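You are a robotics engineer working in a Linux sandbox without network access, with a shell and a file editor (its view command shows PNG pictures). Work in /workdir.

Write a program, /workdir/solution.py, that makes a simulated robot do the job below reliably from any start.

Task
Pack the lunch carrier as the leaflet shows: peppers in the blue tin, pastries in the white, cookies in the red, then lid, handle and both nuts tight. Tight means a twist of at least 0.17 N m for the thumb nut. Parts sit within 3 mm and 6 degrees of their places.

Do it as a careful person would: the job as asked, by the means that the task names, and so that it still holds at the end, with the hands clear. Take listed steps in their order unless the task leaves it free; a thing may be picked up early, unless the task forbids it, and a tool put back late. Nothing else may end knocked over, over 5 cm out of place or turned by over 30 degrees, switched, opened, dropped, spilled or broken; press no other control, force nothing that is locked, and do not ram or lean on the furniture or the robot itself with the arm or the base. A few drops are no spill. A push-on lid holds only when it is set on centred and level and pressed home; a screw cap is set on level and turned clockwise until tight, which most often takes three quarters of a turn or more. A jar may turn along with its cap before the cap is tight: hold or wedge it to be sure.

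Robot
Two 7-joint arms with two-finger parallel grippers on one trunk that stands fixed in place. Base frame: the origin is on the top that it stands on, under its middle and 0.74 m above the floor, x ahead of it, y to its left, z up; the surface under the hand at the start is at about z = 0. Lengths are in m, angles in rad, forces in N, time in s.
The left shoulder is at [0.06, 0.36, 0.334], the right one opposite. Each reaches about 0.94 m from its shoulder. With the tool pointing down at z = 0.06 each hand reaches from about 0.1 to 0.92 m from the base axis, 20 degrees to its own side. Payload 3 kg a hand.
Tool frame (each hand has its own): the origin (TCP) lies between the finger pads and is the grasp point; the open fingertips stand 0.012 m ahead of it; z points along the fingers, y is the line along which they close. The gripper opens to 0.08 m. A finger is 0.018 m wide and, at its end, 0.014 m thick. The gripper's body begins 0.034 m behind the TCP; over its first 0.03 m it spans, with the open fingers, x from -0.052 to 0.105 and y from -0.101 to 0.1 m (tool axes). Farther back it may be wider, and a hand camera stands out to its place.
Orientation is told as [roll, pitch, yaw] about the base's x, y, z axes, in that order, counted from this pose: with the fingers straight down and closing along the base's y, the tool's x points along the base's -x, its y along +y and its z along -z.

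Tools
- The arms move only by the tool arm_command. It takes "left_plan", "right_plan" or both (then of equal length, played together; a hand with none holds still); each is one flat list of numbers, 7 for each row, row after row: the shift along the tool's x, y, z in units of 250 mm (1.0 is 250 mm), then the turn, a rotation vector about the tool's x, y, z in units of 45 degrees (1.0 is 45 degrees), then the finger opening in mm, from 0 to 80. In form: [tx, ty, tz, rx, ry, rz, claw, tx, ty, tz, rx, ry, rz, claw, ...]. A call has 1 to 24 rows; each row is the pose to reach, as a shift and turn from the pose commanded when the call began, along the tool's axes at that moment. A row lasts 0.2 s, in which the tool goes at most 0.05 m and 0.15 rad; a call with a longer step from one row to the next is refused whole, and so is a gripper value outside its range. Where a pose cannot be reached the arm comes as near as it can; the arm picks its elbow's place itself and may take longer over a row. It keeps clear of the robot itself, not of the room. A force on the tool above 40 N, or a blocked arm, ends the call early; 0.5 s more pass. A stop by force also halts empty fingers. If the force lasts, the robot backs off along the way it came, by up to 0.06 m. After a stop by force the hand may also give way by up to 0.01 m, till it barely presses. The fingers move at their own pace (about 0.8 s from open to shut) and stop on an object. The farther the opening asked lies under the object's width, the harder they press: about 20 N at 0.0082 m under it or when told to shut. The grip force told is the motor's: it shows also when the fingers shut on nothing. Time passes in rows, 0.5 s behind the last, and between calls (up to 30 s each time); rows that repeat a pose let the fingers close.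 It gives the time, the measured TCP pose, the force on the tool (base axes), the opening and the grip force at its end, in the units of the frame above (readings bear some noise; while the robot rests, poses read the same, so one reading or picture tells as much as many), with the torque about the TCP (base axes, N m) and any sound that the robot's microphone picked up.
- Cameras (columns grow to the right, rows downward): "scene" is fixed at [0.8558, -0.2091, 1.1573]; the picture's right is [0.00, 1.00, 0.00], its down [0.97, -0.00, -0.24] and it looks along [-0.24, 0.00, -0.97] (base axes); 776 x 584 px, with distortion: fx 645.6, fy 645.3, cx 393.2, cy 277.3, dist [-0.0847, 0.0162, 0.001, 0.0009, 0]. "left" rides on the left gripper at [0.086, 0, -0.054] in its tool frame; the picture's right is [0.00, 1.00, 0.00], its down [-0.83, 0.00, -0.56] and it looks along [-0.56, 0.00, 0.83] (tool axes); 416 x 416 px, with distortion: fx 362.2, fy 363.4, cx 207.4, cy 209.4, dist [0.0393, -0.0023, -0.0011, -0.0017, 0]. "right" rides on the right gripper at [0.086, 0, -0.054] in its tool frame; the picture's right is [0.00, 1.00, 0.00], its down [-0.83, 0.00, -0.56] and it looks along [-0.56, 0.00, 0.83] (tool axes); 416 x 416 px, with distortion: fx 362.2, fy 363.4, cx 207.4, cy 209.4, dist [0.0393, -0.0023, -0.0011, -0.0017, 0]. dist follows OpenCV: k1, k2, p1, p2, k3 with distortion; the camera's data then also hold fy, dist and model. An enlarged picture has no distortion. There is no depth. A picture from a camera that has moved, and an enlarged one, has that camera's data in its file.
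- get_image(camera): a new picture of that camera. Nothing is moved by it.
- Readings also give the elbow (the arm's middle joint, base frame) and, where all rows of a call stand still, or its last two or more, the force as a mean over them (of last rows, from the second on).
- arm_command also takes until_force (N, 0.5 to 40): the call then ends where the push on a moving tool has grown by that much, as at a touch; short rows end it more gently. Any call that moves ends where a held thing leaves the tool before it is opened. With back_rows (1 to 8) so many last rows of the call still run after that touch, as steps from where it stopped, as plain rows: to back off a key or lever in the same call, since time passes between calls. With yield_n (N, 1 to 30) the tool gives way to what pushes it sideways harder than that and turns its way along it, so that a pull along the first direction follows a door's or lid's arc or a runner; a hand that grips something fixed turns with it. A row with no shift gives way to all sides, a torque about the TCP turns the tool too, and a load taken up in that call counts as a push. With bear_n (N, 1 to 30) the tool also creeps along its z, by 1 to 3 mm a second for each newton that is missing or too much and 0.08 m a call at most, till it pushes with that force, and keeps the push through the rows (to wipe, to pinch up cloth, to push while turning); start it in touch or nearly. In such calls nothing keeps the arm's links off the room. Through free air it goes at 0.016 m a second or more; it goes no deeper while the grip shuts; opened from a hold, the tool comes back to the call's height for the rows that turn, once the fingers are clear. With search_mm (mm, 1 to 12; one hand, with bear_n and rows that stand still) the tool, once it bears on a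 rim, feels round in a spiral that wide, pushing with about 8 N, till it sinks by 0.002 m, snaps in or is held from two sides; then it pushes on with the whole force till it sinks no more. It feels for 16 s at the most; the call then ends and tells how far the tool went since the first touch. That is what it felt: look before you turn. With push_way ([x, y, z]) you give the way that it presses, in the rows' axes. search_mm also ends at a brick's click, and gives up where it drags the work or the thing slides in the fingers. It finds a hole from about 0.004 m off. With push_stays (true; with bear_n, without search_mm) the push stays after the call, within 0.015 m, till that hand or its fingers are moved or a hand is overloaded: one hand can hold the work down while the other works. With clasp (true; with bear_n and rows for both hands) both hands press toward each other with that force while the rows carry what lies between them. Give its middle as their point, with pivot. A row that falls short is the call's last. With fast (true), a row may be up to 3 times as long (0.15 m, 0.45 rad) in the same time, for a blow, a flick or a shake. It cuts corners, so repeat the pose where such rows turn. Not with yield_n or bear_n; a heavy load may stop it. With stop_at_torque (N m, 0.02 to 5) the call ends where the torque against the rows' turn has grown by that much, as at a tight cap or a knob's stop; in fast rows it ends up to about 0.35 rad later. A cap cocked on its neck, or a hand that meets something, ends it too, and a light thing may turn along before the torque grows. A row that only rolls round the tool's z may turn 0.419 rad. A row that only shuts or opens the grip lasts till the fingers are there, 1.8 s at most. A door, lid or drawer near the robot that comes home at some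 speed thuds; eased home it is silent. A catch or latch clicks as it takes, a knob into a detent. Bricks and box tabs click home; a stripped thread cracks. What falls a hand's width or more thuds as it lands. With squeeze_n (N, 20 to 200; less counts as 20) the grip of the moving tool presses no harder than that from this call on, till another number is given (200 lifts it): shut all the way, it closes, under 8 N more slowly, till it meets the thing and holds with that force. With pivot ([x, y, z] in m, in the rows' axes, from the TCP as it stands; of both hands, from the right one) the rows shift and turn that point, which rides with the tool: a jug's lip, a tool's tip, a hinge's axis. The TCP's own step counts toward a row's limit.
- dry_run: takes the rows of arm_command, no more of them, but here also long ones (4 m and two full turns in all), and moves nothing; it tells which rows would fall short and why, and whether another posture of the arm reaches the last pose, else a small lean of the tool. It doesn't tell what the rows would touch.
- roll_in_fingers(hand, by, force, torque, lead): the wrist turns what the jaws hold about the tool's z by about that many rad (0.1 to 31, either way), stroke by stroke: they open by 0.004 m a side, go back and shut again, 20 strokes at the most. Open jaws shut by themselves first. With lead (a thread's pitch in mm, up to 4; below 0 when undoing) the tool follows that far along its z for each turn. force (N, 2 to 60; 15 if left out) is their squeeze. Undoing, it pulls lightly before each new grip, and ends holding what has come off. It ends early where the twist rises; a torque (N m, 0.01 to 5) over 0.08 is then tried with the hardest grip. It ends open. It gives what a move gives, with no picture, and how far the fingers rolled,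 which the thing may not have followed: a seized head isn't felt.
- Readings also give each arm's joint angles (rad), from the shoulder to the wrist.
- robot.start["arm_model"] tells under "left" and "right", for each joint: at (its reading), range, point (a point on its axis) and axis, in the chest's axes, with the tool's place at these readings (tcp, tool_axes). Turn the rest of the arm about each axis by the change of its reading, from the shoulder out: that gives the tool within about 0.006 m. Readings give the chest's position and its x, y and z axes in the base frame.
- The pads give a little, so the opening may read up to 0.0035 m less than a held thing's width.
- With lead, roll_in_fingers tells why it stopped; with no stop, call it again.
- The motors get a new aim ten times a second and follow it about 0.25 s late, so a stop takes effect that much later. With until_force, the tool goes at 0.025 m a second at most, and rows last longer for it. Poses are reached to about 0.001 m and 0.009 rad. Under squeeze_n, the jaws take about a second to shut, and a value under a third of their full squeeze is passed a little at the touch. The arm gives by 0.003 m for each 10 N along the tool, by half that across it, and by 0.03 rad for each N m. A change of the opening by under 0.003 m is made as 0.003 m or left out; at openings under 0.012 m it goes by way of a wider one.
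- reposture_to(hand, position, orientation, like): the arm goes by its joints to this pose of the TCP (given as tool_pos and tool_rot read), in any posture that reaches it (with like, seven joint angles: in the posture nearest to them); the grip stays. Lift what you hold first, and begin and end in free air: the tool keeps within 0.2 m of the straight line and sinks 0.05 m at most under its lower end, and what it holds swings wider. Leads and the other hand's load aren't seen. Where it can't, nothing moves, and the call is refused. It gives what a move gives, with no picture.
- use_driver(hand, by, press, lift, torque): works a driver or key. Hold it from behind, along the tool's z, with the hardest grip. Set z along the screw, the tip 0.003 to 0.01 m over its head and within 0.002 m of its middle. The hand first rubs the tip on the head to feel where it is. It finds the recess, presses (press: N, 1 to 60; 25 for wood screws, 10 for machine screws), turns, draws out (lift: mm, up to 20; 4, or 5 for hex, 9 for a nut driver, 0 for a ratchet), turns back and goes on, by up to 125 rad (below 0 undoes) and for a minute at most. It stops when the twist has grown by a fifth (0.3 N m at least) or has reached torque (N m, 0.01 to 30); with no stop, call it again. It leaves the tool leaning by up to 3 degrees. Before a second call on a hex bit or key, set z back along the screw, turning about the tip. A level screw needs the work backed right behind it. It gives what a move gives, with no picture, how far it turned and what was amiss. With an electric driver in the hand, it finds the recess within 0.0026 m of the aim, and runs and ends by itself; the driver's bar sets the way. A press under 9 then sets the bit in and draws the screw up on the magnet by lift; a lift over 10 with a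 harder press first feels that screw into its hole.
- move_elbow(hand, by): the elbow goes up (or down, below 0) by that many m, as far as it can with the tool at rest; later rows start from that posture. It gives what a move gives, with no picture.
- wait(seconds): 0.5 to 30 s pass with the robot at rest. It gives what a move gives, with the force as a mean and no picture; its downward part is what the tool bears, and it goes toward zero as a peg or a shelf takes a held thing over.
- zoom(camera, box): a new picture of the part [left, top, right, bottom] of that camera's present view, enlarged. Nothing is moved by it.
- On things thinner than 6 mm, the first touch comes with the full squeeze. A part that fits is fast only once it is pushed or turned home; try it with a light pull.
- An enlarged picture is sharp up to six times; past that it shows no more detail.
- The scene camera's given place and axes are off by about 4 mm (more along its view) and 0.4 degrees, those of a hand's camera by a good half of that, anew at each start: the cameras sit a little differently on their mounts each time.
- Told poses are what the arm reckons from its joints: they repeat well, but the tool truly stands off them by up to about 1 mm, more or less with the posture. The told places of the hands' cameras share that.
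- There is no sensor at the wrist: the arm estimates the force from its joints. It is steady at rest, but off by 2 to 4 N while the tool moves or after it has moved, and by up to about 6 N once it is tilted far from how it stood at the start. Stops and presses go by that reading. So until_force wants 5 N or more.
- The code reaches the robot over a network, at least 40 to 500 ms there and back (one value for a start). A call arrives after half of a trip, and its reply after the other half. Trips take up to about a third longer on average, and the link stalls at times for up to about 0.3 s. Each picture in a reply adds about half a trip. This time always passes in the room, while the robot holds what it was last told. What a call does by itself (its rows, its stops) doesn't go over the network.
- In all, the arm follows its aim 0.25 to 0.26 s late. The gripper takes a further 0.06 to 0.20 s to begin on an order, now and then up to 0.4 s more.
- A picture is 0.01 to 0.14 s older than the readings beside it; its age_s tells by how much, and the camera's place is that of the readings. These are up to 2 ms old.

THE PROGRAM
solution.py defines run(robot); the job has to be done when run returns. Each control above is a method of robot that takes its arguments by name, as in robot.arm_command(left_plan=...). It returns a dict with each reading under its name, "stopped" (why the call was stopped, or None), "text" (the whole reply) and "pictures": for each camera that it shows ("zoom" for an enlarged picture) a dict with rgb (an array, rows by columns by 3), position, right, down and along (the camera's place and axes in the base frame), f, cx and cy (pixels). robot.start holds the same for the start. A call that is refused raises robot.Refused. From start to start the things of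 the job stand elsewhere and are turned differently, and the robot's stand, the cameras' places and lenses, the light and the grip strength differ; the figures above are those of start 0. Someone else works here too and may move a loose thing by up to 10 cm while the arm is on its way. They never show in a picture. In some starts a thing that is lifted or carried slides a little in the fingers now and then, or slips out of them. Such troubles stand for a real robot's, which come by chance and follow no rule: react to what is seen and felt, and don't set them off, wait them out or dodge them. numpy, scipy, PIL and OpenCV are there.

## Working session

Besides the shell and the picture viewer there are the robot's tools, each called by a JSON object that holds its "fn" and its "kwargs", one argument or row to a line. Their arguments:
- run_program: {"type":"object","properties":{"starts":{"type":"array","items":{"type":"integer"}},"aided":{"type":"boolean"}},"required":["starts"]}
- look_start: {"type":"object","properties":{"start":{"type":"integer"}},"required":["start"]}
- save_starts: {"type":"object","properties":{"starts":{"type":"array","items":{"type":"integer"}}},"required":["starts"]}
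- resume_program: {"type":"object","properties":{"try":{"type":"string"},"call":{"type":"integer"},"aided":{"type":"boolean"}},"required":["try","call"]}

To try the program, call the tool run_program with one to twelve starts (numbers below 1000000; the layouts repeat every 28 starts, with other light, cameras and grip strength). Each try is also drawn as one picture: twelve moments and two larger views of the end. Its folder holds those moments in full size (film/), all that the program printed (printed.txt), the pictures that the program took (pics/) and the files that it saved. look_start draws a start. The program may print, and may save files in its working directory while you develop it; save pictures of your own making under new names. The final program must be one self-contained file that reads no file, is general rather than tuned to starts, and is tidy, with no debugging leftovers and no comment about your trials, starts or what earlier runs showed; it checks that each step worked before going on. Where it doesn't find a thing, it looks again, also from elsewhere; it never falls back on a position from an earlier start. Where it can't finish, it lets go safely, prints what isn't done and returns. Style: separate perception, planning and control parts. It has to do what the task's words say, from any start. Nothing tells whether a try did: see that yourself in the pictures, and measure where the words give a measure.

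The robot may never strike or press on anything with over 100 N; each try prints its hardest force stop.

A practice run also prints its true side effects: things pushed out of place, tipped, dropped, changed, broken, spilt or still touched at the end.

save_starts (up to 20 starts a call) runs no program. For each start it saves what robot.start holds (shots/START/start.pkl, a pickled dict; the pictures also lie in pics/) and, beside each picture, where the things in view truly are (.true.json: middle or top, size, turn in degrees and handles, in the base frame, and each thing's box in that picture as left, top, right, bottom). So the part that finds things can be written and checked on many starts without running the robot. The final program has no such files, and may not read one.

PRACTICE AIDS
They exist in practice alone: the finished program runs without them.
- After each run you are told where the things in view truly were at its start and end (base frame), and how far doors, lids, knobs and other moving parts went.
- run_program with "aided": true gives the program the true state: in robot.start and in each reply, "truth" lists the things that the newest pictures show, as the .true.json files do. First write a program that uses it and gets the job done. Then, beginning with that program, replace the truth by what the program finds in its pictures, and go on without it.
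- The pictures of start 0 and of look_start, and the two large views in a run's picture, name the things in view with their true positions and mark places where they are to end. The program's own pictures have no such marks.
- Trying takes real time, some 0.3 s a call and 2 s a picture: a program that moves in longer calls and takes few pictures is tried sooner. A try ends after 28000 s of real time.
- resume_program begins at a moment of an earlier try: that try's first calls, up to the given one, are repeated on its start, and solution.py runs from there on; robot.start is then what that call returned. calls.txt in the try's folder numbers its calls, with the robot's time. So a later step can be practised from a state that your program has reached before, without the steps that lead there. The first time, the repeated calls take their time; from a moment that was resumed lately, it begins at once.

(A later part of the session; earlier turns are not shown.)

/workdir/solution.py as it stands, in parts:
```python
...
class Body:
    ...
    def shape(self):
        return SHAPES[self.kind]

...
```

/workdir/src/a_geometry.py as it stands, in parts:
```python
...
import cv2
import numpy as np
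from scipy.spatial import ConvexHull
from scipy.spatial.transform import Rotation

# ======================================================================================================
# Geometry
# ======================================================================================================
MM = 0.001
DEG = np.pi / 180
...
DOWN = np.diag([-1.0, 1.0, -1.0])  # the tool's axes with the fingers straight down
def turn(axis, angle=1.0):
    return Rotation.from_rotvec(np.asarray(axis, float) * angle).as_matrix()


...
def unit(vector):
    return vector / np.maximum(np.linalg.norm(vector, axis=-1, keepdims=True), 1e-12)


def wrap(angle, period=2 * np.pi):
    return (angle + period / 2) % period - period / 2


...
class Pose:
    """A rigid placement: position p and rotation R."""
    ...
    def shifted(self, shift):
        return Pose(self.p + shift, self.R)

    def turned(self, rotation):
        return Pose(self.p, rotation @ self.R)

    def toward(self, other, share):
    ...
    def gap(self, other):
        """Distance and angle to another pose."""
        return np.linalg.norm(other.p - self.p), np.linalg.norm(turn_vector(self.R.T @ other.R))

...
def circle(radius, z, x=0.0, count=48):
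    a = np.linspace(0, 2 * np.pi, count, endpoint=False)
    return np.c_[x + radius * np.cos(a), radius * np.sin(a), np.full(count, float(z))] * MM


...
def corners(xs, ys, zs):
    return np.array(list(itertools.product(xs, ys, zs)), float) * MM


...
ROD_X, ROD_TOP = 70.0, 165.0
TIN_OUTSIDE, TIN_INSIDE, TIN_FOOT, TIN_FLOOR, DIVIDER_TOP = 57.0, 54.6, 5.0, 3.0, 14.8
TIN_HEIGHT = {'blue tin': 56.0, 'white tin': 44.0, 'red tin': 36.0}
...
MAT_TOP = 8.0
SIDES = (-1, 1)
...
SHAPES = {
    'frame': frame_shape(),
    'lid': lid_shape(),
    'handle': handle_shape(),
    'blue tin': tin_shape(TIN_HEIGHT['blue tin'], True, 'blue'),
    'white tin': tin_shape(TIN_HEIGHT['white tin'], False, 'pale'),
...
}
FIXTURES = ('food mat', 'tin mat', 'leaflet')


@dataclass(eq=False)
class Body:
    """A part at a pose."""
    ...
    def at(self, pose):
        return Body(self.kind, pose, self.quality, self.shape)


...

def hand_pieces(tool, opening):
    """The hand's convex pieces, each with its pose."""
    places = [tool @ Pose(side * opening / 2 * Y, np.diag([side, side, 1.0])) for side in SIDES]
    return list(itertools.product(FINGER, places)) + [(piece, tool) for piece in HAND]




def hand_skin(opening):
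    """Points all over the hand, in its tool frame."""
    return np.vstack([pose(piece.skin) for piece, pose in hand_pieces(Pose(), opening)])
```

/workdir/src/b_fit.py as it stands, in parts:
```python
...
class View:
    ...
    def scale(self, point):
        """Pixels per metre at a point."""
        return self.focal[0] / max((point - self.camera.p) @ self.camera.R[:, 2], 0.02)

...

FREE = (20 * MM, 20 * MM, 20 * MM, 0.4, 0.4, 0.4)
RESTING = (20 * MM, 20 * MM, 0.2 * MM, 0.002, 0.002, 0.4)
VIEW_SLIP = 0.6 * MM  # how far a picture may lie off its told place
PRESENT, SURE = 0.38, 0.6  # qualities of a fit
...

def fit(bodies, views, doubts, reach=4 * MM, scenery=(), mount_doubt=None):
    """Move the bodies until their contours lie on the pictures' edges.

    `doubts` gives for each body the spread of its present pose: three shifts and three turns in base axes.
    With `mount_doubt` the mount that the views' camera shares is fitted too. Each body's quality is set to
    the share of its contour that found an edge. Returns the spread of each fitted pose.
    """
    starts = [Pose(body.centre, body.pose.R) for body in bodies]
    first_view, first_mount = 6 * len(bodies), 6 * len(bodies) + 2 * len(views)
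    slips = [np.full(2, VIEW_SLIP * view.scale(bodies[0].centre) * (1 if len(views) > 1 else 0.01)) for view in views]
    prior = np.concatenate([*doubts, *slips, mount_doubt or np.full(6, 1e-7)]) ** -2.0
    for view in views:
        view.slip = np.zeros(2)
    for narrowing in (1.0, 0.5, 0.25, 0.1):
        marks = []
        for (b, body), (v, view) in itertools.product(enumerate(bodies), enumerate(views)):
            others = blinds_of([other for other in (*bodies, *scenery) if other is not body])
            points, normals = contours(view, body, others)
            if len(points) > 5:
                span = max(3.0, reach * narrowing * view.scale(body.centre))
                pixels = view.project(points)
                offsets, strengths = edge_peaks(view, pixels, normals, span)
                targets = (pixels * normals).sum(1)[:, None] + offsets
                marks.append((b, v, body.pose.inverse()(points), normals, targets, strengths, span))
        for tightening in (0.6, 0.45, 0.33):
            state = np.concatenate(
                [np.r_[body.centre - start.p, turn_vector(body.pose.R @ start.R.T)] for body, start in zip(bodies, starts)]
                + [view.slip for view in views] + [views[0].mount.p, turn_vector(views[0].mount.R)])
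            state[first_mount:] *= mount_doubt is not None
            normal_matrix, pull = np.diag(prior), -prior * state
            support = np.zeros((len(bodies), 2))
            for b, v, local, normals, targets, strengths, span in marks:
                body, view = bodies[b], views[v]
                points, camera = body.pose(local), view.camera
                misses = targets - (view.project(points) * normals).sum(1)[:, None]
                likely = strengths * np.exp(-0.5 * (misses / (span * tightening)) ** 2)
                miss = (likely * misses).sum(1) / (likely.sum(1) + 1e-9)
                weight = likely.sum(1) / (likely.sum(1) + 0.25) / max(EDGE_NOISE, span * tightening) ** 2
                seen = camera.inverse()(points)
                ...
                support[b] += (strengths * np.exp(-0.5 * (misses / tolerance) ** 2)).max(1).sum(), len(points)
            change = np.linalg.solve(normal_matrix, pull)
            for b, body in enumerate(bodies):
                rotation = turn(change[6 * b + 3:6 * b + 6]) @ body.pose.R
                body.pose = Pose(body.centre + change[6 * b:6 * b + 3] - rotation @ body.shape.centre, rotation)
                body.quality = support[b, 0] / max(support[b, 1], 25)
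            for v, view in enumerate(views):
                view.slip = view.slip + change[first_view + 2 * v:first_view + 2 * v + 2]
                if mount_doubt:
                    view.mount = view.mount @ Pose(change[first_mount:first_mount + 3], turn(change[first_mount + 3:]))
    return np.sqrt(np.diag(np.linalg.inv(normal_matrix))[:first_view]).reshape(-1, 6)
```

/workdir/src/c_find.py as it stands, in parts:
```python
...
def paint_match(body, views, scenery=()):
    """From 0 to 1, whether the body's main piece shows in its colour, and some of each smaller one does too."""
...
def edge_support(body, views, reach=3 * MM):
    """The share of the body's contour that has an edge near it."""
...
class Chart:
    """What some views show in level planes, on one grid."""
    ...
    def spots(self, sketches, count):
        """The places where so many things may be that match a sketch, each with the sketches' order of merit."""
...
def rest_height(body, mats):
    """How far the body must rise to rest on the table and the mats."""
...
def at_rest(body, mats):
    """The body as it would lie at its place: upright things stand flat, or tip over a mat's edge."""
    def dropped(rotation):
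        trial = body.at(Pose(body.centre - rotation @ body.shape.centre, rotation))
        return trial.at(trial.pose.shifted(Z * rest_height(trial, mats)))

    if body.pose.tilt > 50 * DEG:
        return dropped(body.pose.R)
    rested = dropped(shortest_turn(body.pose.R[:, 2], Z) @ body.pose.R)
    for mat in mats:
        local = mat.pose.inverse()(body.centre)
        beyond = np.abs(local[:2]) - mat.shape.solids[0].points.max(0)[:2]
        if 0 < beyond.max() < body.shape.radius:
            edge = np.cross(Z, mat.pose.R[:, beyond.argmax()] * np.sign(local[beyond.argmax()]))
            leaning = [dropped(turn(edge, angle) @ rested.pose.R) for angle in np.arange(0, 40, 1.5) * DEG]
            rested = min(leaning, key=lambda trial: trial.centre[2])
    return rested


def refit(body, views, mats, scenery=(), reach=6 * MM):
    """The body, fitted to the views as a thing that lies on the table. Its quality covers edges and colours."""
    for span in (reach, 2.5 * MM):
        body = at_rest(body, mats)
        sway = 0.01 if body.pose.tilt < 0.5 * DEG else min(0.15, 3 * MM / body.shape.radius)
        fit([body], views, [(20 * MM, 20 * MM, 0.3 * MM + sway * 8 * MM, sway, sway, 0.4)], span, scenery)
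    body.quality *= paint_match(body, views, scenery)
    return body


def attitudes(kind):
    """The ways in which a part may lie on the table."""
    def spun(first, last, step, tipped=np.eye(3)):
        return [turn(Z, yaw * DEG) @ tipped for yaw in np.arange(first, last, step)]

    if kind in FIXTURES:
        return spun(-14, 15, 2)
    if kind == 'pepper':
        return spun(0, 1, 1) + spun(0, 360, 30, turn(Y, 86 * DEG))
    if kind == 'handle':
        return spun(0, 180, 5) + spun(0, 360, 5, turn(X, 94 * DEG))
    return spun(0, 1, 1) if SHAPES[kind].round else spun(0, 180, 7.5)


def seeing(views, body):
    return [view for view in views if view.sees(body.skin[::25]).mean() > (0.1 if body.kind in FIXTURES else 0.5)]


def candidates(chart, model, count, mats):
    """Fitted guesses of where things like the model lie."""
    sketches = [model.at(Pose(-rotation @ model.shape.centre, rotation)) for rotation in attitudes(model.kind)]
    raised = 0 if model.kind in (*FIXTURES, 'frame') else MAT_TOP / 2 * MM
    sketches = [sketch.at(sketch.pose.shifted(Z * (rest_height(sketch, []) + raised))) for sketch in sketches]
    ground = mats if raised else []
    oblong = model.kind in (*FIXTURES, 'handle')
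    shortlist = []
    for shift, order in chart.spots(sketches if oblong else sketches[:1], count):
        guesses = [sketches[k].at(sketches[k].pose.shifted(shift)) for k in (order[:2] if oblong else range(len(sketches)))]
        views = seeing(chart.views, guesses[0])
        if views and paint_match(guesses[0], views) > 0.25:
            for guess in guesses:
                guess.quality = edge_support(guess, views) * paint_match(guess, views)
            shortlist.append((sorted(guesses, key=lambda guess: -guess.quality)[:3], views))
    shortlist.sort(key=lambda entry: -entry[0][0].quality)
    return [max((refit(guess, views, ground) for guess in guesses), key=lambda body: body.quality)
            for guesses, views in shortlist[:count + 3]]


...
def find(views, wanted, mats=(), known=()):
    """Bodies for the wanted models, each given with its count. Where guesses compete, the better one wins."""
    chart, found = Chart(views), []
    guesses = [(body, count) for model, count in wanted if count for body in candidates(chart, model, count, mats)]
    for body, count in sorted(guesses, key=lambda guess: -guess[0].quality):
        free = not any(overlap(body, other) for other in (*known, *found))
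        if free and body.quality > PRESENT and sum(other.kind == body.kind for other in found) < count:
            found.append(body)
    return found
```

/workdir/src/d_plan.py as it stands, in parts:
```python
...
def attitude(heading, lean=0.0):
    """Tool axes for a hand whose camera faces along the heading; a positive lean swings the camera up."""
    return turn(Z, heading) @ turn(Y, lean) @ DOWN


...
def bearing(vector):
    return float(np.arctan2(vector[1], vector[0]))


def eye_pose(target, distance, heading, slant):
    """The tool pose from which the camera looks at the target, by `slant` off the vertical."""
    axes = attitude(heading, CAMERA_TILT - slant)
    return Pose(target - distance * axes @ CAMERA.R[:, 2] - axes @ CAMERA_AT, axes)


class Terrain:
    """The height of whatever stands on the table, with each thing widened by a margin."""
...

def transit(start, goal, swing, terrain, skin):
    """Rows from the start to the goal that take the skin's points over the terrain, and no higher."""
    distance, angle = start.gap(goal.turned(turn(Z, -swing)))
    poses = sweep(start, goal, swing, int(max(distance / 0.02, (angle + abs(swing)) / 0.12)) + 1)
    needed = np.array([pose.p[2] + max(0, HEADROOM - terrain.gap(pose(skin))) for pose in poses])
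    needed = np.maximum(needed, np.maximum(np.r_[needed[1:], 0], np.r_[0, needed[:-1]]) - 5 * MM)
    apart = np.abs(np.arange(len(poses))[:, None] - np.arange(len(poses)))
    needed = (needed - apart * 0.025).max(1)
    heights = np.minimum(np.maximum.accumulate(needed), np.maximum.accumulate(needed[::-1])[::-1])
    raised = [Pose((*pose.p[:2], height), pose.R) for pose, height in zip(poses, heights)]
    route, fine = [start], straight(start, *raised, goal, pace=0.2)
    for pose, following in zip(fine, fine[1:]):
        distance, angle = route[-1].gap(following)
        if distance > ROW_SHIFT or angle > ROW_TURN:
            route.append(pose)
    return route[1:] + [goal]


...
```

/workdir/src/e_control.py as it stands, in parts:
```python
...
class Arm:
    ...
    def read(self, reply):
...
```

View /workdir/start0/pics/000_scene.png

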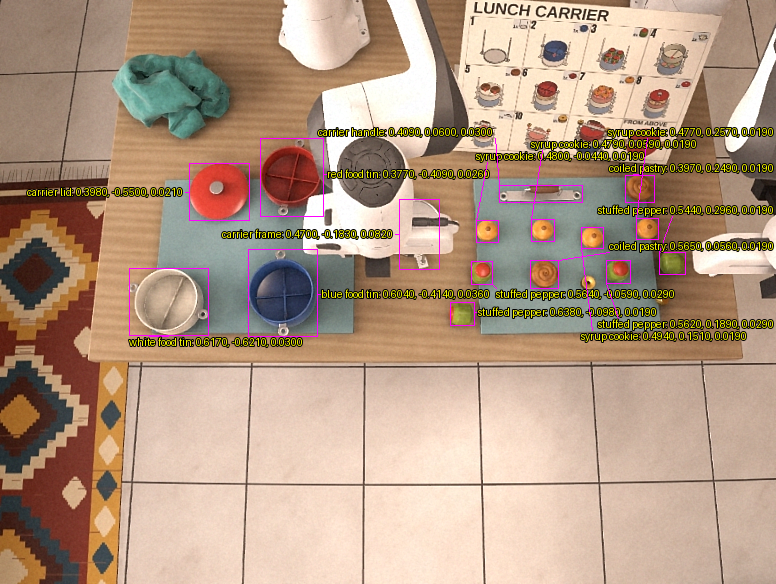

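```bash
cd /workdir; python3 - <<'EOF'
import re
p='src/a_geometry.py'; s=open(p).read()
s=s.replace("import numpy as np\nfrom scipy.spatial import ConvexHull","import numpy as np\nfrom scipy.linalg import block_diag\nfrom scipy.spatial import ConvexHull")
s=s.replace("HAND]\n\n\n\n\ndef hand_skin","HAND]\n\n\ndef hand_skin")
s=s.replace('''    def turned(self, rotation):
        return Pose(self.p, rotation @ self.R)
''','''    def raised(self, height):
        return self.shifted(Z * height)

    def turned(self, rotation):
        return Pose(self.p, rotation @ self.R)

    def spun(self, angle):
        """Turned about its own z."""
        return Pose(self.p, self.R @ turn(Z, angle))
''')
s=s.replace('''FIXTURES = ('food mat', 'tin mat', 'leaflet')
''','''FIXTURES = ('food mat', 'tin mat', 'leaflet')
PARTS = {'blue tin': 1, 'pepper': 4, 'white tin': 1, 'pastry': 2, 'red tin': 1, 'cookie': 4, 'lid': 1, 'handle': 1, 'nut': 2}
''')
s=s.replace('''

def hand_pieces(''','''WRIST_BACK, WRIST_OFFSET = 207 * MM, 88 * MM  # the forearm's end: behind the TCP, and off the tool's axis
WRIST_BALL = np.vstack([circle(60 * np.sin(a), -60 * np.cos(a), count=24) for a in np.linspace(0.1, np.pi / 2, 6)])


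def hand_pieces(''')
open(p,'w').write(s+"\n\n")

p='src/b_fit.py'; s=open(p).read()
s=s.replace('''FREE = (20 * MM, 20 * MM, 20 * MM, 0.4, 0.4, 0.4)
RESTING = (20 * MM, 20 * MM, 0.2 * MM, 0.002, 0.002, 0.4)
''','''def belief(shifts, turns, axes=np.eye(3)):
    """How firmly a pose is known, from its spreads in millimetres and degrees along and about some axes."""
    spreads = np.broadcast_to(shifts, 3) * MM, np.broadcast_to(turns, 3) * DEG
    return block_diag(*(axes @ np.diag(spread ** -2.0) @ axes.T for spread in spreads))


LOOSE = belief(5, 10)
RESTING = belief((20, 20, 0.2), (0.1, 0.1, 20))
MOUNTED, FIXED = belief(2, 0.3), belief(1e-4, 1e-5)
''')
s=s.replace('''def fit(bodies, views, doubts, reach=4 * MM, scenery=(), mount_doubt=None):
    """Move the bodies until their contours lie on the pictures' edges.

    `doubts` gives for each body the spread of its present pose: three shifts and three turns in base axes.
    With `mount_doubt` the mount that the views' camera shares is fitted too. Each body's quality is set to
    the share of its contour that found an edge. Returns the spread of each fitted pose.
    """''','''def fit(bodies, views, beliefs, reach=4 * MM, scenery=(), calibrate=False):
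    """Move the bodies until their contours lie on the pictures' edges.

    `beliefs` tells for each body how firmly its present pose is known. With `calibrate`, the mount of the camera
    that took the views is fitted too. Each body's quality is set to the share of its contour that found an edge.
    """''')
s=s.replace('''    slips = [np.full(2, VIEW_SLIP * view.scale(bodies[0].centre) * (1 if len(views) > 1 else 0.01)) for view in views]
    prior = np.concatenate([*doubts, *slips, mount_doubt or np.full(6, 1e-7)]) ** -2.0
''','''    slips = np.repeat([VIEW_SLIP * view.scale(bodies[0].centre) * (1 if len(views) > 1 else 0.01) for view in views], 2)
    prior = block_diag(*beliefs, np.diag(slips ** -2.0), MOUNTED if calibrate else FIXED)
''')
s=s.replace('''            state[first_mount:] *= mount_doubt is not None
            normal_matrix, pull = np.diag(prior), -prior * state
''','''            state[first_mount:] *= calibrate
            normal_matrix, pull = prior.copy(), -prior @ state
''')
s=s.replace("                if mount_doubt:\n","                if calibrate:\n")
s=s.replace("    return np.sqrt(np.diag(np.linalg.inv(normal_matrix))[:first_view]).reshape(-1, 6)\n","")
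open(p,'w').write(s)

p='src/c_find.py'; s=open(p).read()
s=s.replace('''        sway = 0.01 if body.pose.tilt < 0.5 * DEG else min(0.15, 3 * MM / body.shape.radius)
        fit([body], views, [(20 * MM, 20 * MM, 0.3 * MM + sway * 8 * MM, sway, sway, 0.4)], span, scenery)
''','''        sway = 0.5 if body.pose.tilt < 0.5 * DEG else min(8, 3 * MM / body.shape.radius / DEG)
        fit([body], views, [belief((20, 20, 0.3 + sway / 7), (sway, sway, 20))], span, scenery)
''')
s=s.replace("trial.pose.shifted(Z * rest_height(trial, mats))","trial.pose.raised(rest_height(trial, mats))")
s=s.replace("sketch.pose.shifted(Z * (rest_height(sketch, []) + raised))","sketch.pose.raised(rest_height(sketch, []) + raised)")
s=s.replace('''def candidates(chart, model, count, mats):
    """Fitted guesses of where things like the model lie."""
    sketches = [model.at(Pose(-rotation @ model.shape.centre, rotation)) for rotation in attitudes(model.kind)]
    raised = 0 if model.kind in (*FIXTURES, 'frame') else MAT_TOP / 2 * MM
''','''def candidates(chart, kind, count, mats):
    """Fitted guesses of where things of a kind lie."""
    sketches = [Body(kind, Pose(-rotation @ SHAPES[kind].centre, rotation)) for rotation in attitudes(kind)]
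    raised = MAT_TOP / 2 * MM if mats else 0
''')
s=s.replace("    ground = mats if raised else []\n    oblong = model.kind in","    oblong = kind in")
s=s.replace("refit(guess, views, ground)","refit(guess, views, mats)")
s=s.replace('''    """Bodies for the wanted models, each given with its count. Where guesses compete, the better one wins."""''','''    """Bodies for the wanted kinds, each given with its count. Where guesses compete, the better one wins."""''')
s=s.replace("for model, count in wanted if count for body in candidates(chart, model, count, mats)]","for kind, count in wanted.items() if count for body in candidates(chart, kind, count, mats)]")
s+='''

def find_again(views, part):
    """A part of the carrier, wherever the carrier has been moved to; None if it is not seen."""
    sketches = [part.at(Pose(Z * part.pose.p[2], rotation)) for rotation in attitudes(part.kind)]
    guesses = []
    for shift, _ in Chart(views).spots(sketches[:1], 1):
        placed = [sketch.at(sketch.pose.shifted(shift)) for sketch in sketches]
        showing = seeing(views, placed[0])
        if showing:
            guess = max(placed, key=lambda body: edge_support(body, showing))
            for reach in (6 * MM, 2.5 * MM):
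                fit([guess], showing, [RESTING], reach)
            guess.quality *= paint_match(guess, showing)
            guesses.append(guess)
    return max((guess for guess in guesses if guess.quality > PRESENT), key=lambda guess: guess.quality, default=None)


class Table:
    """What is known of the things on the table. The carrier is its frame, followed by what has been packed."""

    def __init__(self):
        self.fixtures, self.loose, self.carrier = [], [], []

    @property
    def mats(self):
        return [body for body in self.fixtures if 'mat' in body.kind]

    @property
    def frame(self):
        return self.carrier[0]

    @property
    def top(self):
        """The topmost tin of the carrier, or its bare frame."""
        return [body for body in self.carrier if body is self.frame or body.kind in TIN_HEIGHT][-1]

    def bodies(self, but=None):
        return [body for body in self.fixtures + self.loose + self.carrier if body is not but]

    def follow(self, part, pose):
        """Slide and turn the carrier on the table, so that one of its parts comes to the pose."""
        rotation = turn(Z, wrap(pose.yaw - part.pose.yaw, np.pi))
        change = Pose((pose.p - rotation @ part.pose.p) * (1, 1, 0), rotation)
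        for body in self.carrier:
            body.pose = change @ body.pose

    def locate_carrier(self, views):
        """Find the carrier, and the mats and the leaflet if they aren't known yet. Returns whether it was found."""
        self.fixtures += find(views, {kind: int(all(body.kind != kind for body in self.fixtures)) for kind in FIXTURES})
        found = find_again(views, self.top if self.carrier else Body('frame', Pose()))
        if found and self.carrier:
            self.follow(self.top, found.pose)
        elif found:
            self.carrier = [found.at(Pose(found.pose.p * (1, 1, 0), turn(Z, found.pose.yaw)))]
        return bool(found)

    def locate_parts(self, views):
        """Find what has not been packed. Returns whether all of it was found."""
        wanted = {kind: count - sum(body.kind == kind for body in self.carrier) for kind, count in PARTS.items()}
        self.loose = find(views, wanted, self.mats, self.carrier)
        return len(self.loose) == sum(wanted.values())

'''
open(p,'w').write(s)
EOF
python3 - <<'EOF'
import json,glob
import numpy as np
for s in range(28):
    f=glob.glob(f'/workdir/shots/{s}/pics/*scene*.true.json')[0]
    T=json.load(open(f))
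    T=T if isinstance(T,list) else T.get('things',T)
    out=[]
    for t in T:
        if 'frame' in t['name']: out.append(f"frame z{t['foot_top_z']} yaw {t['yaw']}")
        if t['tilt']>2: out.append(f"{t['name'][:9]} t{t['tilt']} {np.round(t['centre'],3)}")
    print(s,'; '.join(out))
EOF
```

```text
0 frame z[0.0, 0.165] yaw 16.0; stuffed p t86 [ 0.638 -0.098  0.019]; stuffed p t86 [0.544 0.296 0.019]
1 frame z[0.0, 0.165] yaw 87.0; stuffed p t86 [ 0.636 -0.103  0.019]; stuffed p t86 [0.703 0.042 0.02 ]
2 frame z[0.0, 0.165] yaw -153.0; red food  t6 [ 0.341 -0.441  0.023]; stuffed p t86 [ 0.656 -0.1    0.019]; stuffed p t86 [0.653 0.309 0.019]
3 frame z[0.0, 0.165] yaw 91.0; stuffed p t86 [0.641 0.303 0.019]
4 frame z[0.0, 0.165] yaw -128.0; stuffed p t86 [ 0.704 -0.048  0.019]
5 frame z[0.0, 0.165] yaw -96.0; stuffed p t86 [ 0.676 -0.103  0.019]; stuffed p t86 [0.585 0.307 0.019]
6 frame z[0.0, 0.165] yaw 84.0; syrup coo t15 [0.476 0.282 0.015]
7 frame z[0.0, 0.165] yaw 169.0; stuffed p t10 [0.406 0.284 0.022]
8 frame z[0.0, 0.165] yaw -178.0; stuffed p t86 [ 0.664 -0.1    0.019]; stuffed p t86 [0.7   0.06  0.019]
9 frame z[0.0, 0.165] yaw 179.0; red food  t6 [ 0.344 -0.321  0.023]
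10 frame z[0.0, 0.165] yaw 90.0
11 frame z[0.0, 0.165] yaw 89.0; stuffed p t86 [0.625 0.307 0.019]; stuffed p t14 [0.418 0.283 0.023]; syrup coo t17 [0.56  0.279 0.015]
12 frame z[0.0, 0.165] yaw -15.0; stuffed p t10 [0.627 0.284 0.022]; syrup coo t25 [0.547 0.272 0.017]
13 frame z[0.0, 0.165] yaw 19.0; red food  t5 [ 0.319 -0.393  0.023]; syrup coo t19 [0.489 0.276 0.016]
14 frame z[0.0, 0.165] yaw 78.0; stuffed p t86 [0.549 0.308 0.019]; stuffed p t86 [0.618 0.297 0.019]
15 frame z[0.0, 0.165] yaw 163.0; red food  t9 [ 0.365 -0.413  0.026]
16 frame z[0.0, 0.165] yaw 97.0; red food  t5 [ 0.312 -0.38   0.022]; stuffed p t86 [0.703 0.04  0.02 ]
17 frame z[0.0, 0.165] yaw 91.0; red food  t6 [ 0.348 -0.366  0.024]; syrup coo t20 [0.57  0.275 0.016]
18 frame z[0.0, 0.165] yaw 177.0; stuffed p t86 [ 0.703 -0.007  0.019]; syrup coo t15 [0.53  0.281 0.015]
19 frame z[0.0, 0.165] yaw -84.0; stuffed p t86 [0.701 0.035 0.019]
20 frame z[0.0, 0.165] yaw 88.0
21 frame z[0.0, 0.165] yaw -13.0; red food  t7 [ 0.356 -0.393  0.024]; stuffed p t86 [0.535 0.311 0.019]
22 frame z[0.0, 0.165] yaw -165.0; syrup coo t9 [0.545 0.288 0.014]; carrier h t94 [0.347 0.107 0.009]
23 frame z[0.0, 0.165] yaw -2.0; stuffed p t8 [0.466 0.284 0.022]
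24 frame z[0.0, 0.165] yaw 110.0; stuffed p t86 [ 0.645 -0.1    0.019]; syrup coo t14 [0.532 0.283 0.015]
25 frame z[0.0, 0.165] yaw -22.0; red food  t8 [ 0.361 -0.362  0.025]; syrup coo t17 [0.429 0.279 0.015]; syrup coo t14 [0.642 0.284 0.015]
26 frame z[0.0, 0.165] yaw 91.0
27 frame z[0.0, 0.165] yaw -7.0; red food  t5 [ 0.309 -0.409  0.023]; stuffed p t86 [ 0.604 -0.106  0.019]; syrup coo t15 [0.438 0.282 0.015]
```

```bash
cd /workdir; python3 - <<'EOF'
p='src/a_geometry.py'; s=open(p).read()
s=s.replace('''    @property
    def skin(self):
        return self.pose(self.shape.skin)
''','''    @property
    def skin(self):
        return self.pose(self.shape.skin)

    @property
    def fallen(self):
        return self.pose.tilt > 50 * DEG
''')
s=s.replace("PARTS = {","FALLEN_TILT = {'pepper': 86 * DEG, 'handle': 94 * DEG}  # how the parts that can fall over come to lie\nPARTS = {")
open(p,'w').write(s)
p='src/c_find.py'; s=open(p).read()
s=s.replace('''    if body.pose.tilt > 50 * DEG:
        return dropped(body.pose.R)
''','''    if body.fallen:
        level = unit(np.cross(Z, body.pose.R[:, 2]))
        return dropped(turn(level, FALLEN_TILT.get(body.kind, np.pi / 2) - body.pose.tilt) @ body.pose.R)
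''')
s=s.replace("turn(Y, 86 * DEG))","turn(Y, FALLEN_TILT[kind]))").replace("turn(X, 94 * DEG))","turn(X, FALLEN_TILT[kind]))")
open(p,'w').write(s)

p='src/d_plan.py'; s=open(p).read()
s=s.replace('''def transit(start, goal, swing, terrain, skin):
    """Rows from the start to the goal that take the skin's points over the terrain, and no higher."""''','''def transit(start, goal, swing, terrain, hull):
    """Rows from the start to the goal that take the points `hull(pose)` over the terrain, and no higher."""''')
s=s.replace("terrain.gap(pose(skin))","terrain.gap(hull(pose))")
s=s[:s.index("# ======================================================================================================\n# Planning: the places")]
s+='''def watch_posts(frame, side):
    """Two poses from which the hand of a side (1 is left, -1 right) can watch the other one work on the carrier."""
    return [eye_pose(frame.pose.p + Z * ROD_TOP * MM, 0.42, -side * heading * DEG, 60 * DEG) for heading in (60, 120)]


# ======================================================================================================
# Planning: the places on the carrier, and grips
# ======================================================================================================

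SEATS = {'blue tin': 4.5, 'white tin': 55.5, 'red tin': 94.5, 'lid': 125.0, 'handle': 151.0, 'nut': 154.8}
QUADRANTS = [(22.5, 22.5), (-22.5, -22.5), (-22.5, 22.5), (22.5, -22.5)]
FILLINGS = {  # each tin's food, and the places in it
    'blue tin': ('pepper', QUADRANTS),
    'white tin': ('pastry', [(27.5, 0), (-27.5, 0)]),
    'red tin': ('cookie', QUADRANTS),
}
FOODS = [food for food, _ in FILLINGS.values()]
HEADINGS = np.arange(0, 360, 15) * DEG
STROKE = 110 * DEG  # how far the fingers can turn a nut beside the handle


@dataclass
class Place:
    """Where a part belongs, in millimetres over the frame or over the topmost tin, and its possible yaws there."""
    kind: str
    spot: tuple
    yaws: tuple
    on_tin: bool = False

    def base(self, table):
        return table.top if self.on_tin else table.frame

    def poses(self, table):
        return [self.base(table).pose @ Pose(np.array(self.spot) * MM, turn(Z, yaw)) for yaw in self.yaws]

    def nearest(self, table, pose):
        return min(self.poses(table), key=lambda target: target.gap(pose)[1])

    def error(self, table, body):
        """How far a body is from this place, and by what angle."""
        target = self.nearest(table, body.pose)
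        angle = body.pose.tilt if body.shape.round else target.gap(body.pose)[1]
        return np.linalg.norm(target(body.shape.centre) - body.centre), angle


def leaflet_order():
    """All places, in the order in which the leaflet fills them. A food's x points to the middle of its tin."""
    both_ways, places = (0, np.pi), []
    for tin, (food, spots) in FILLINGS.items():
        places.append(Place(tin, (0, 0, SEATS[tin]), both_ways))
        places += [Place(food, (x, y, TIN_FLOOR), (bearing((-x, -y)),), on_tin=True) for x, y in spots]
    places.append(Place('lid', (0, 0, SEATS['lid'] - SEATS['red tin']), tuple(HEADINGS), on_tin=True))
    places.append(Place('handle', (0, 0, SEATS['handle']), both_ways))
    return places + [Place('nut', (side * ROD_X, 0, SEATS['nut']), both_ways) for side in SIDES]


@dataclass
class Hold:
    """How a part is held, in millimetres: its width, the opening to ask for, and the TCP's height over its base."""
    width: float
    claw: float
    height: float


HOLDS = {
    'pepper': Hold(39, 35, 33), 'pastry': Hold(50, 47, 21), 'cookie': Hold(40, 37, 16.5),  # soft or brittle
    'nut': Hold(24.6, 0, 15.5), 'lid': Hold(25.4, 0, 27), 'handle': Hold(15.5, 0, 36.2),
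    **{name: Hold(8, 0, height - 5) for name, height in TIN_HEIGHT.items()},
}
FOOD_LEAN, FOOD_INSET = 14 * DEG, 5.5 * MM  # so the hand clears the rods, and the fingertips the tin's wall
FOOD_DROP = 24 * MM  # the most that food may fall into its place, where the fingers can't follow it down


@dataclass
class Grip:
    """The tool's pose in a part's frame, the part's width there, and how much less this grip is liked."""
    pose: Pose
    width: float
    cost: float = 0.0

    @property
    def wide(self):
        """The opening on the way to the part."""
        return min(self.width + 13 * MM, 80 * MM)

    @property
    def slack(self):
        """The opening that just lets go of the part."""
        return self.width + 2.7 * MM


def usual_grips(kind):
    """The grips by which a part is put into the carrier; for round parts, those at one heading."""
    hold = HOLDS[kind]
    point, width = Z * hold.height * MM, hold.width * MM
    if kind in TIN_HEIGHT:
        wall = (TIN_INSIDE + TIN_OUTSIDE) / 2 * MM * Y
        return [Grip(Pose(point + side * wall, attitude(heading)), width) for side in SIDES for heading in (0, np.pi)]
    if kind == 'handle':
        return [Grip(Pose(point, turn(X, roll * DEG) @ attitude(heading)), width, abs(roll) / 8)
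                for roll in (0, -12, 12, -24, 24) for heading in (0, np.pi)]
    if kind in FOODS:
        point = point + X * FOOD_INSET
        return [Grip(Pose(point, attitude(0, FOOD_LEAN)), width), Grip(Pose(point, attitude(np.pi, -FOOD_LEAN)), width, 2)]
    return [Grip(Pose(point, DOWN), width)]


def righting_grips(body):
    """Grips that close along the level axis about which a fallen part must turn to stand."""
    height, width = (24, 72) if body.kind == 'handle' else (HOLDS[body.kind].height * 0.73, HOLDS[body.kind].width)
    up = body.pose.R.T @ Z
    away = turn(Z, np.sign(up[1]) * np.pi / 2 if body.kind == 'handle' else bearing(up))
    leans = np.arange(0, body.pose.tilt + 2 * DEG, 4 * DEG)
    return [Grip(Pose(away @ (raised, 0, height + along) * MM, away @ turn(Y, lean) @ turn(Z, flip) @ DOWN),
                 width * MM, raised / 4)
            for lean, flip, (along, raised) in itertools.product(leans, (0, np.pi), ((0, 0), (3, 3), (6, 7)))]


class Room:
    """Judges how much room the hand has among some bodies when it comes straight down."""
    MARGINS, COSTS, CLEARANCE = (7 * MM, 4 * MM, 2 * MM), (0.0, 1.5, 5.0), 1.5 * MM

    def __init__(self, bodies):
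        self.terrains = [Terrain(bodies, margin) for margin in self.MARGINS]

    def cost(self, points):
        """Nothing for ample room, more for less, and infinity where the points don't fit."""
        fits = (cost for cost, terrain in zip(self.COSTS, self.terrains) if terrain.gap(points) > self.CLEARANCE)
        return next(fits, np.inf)

    def rise(self, points):
        """How far the points must rise to fit."""
        return max(0.0, self.CLEARANCE - self.terrains[-1].gap(points))


@dataclass
class Transfer:
    """One way to move a part: with which arm and grip, from where, and to where."""
    arm: object
    grip: Grip
    origin: Pose
    target: Pose

    @property
    def pick(self):
        return self.origin @ self.grip.pose

    @property
    def release(self):
        return self.target @ self.grip.pose


def transfers(arms, body, grips, targets, others):
    """The ways to move a body to one of the targets that leave room for the hand, the best first."""
    room, own = Room(others), Room([body])
    origins = [body.pose.spun(angle) for angle in HEADINGS] if body.shape.round and not body.fallen else [body.pose]
    ways = []
    for (rank, arm), grip in itertools.product(enumerate(arms), grips):
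        picks, releases = [], []
        for origin in origins:
            hull = arm.hull(origin @ grip.pose, grip.wide)
            cost = room.cost(hull) + own.cost(hull) + arm.strain(origin @ grip.pose)
            if cost < np.inf:
                picks.append((cost + arm.duration(arm.tool, origin @ grip.pose), origin))
        for target in targets if picks else ():
            hull = arm.hull(target @ grip.pose, grip.slack)
            rise = room.rise(hull)
            if body.kind in FOODS and target.p[2] > MAT_TOP * MM + MM or rise == 0:
                releases.append((rise / (4 * MM) + room.cost(hull + Z * (rise + 1e-4)) + arm.strain(target @ grip.pose), target))
        for (first, origin), (second, target) in itertools.product(picks, releases):
            way = Transfer(arm, grip, origin, target)
            ways.append((8 * rank + grip.cost + first + second + arm.duration(way.pick, way.release), way))
    return [way for _, way in sorted(ways, key=lambda entry: entry[0])]


def free_spots(table, body, radius):
    """Points on the mats where the body would have nothing within the radius, the roomiest first."""
    spots = np.vstack([mat.pose(corners(*(np.linspace(-reach, reach, 7) for reach in
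                                          (mat.shape.solids[0].points.max(0)[:2] - radius) / MM), (MAT_TOP,)))
                       for mat in table.mats])
    skins = np.vstack([other.skin[::5, :2] for other in table.bodies(but=body) if other not in table.mats])
    room = np.array([np.linalg.norm(skins - spot[:2], axis=1).min() for spot in spots])
    return [spots[k] for k in np.argsort(-room) if room[k] > radius + 15 * MM]

'''
open(p,'w').write(s)
EOF
```

```text
(no output)
```

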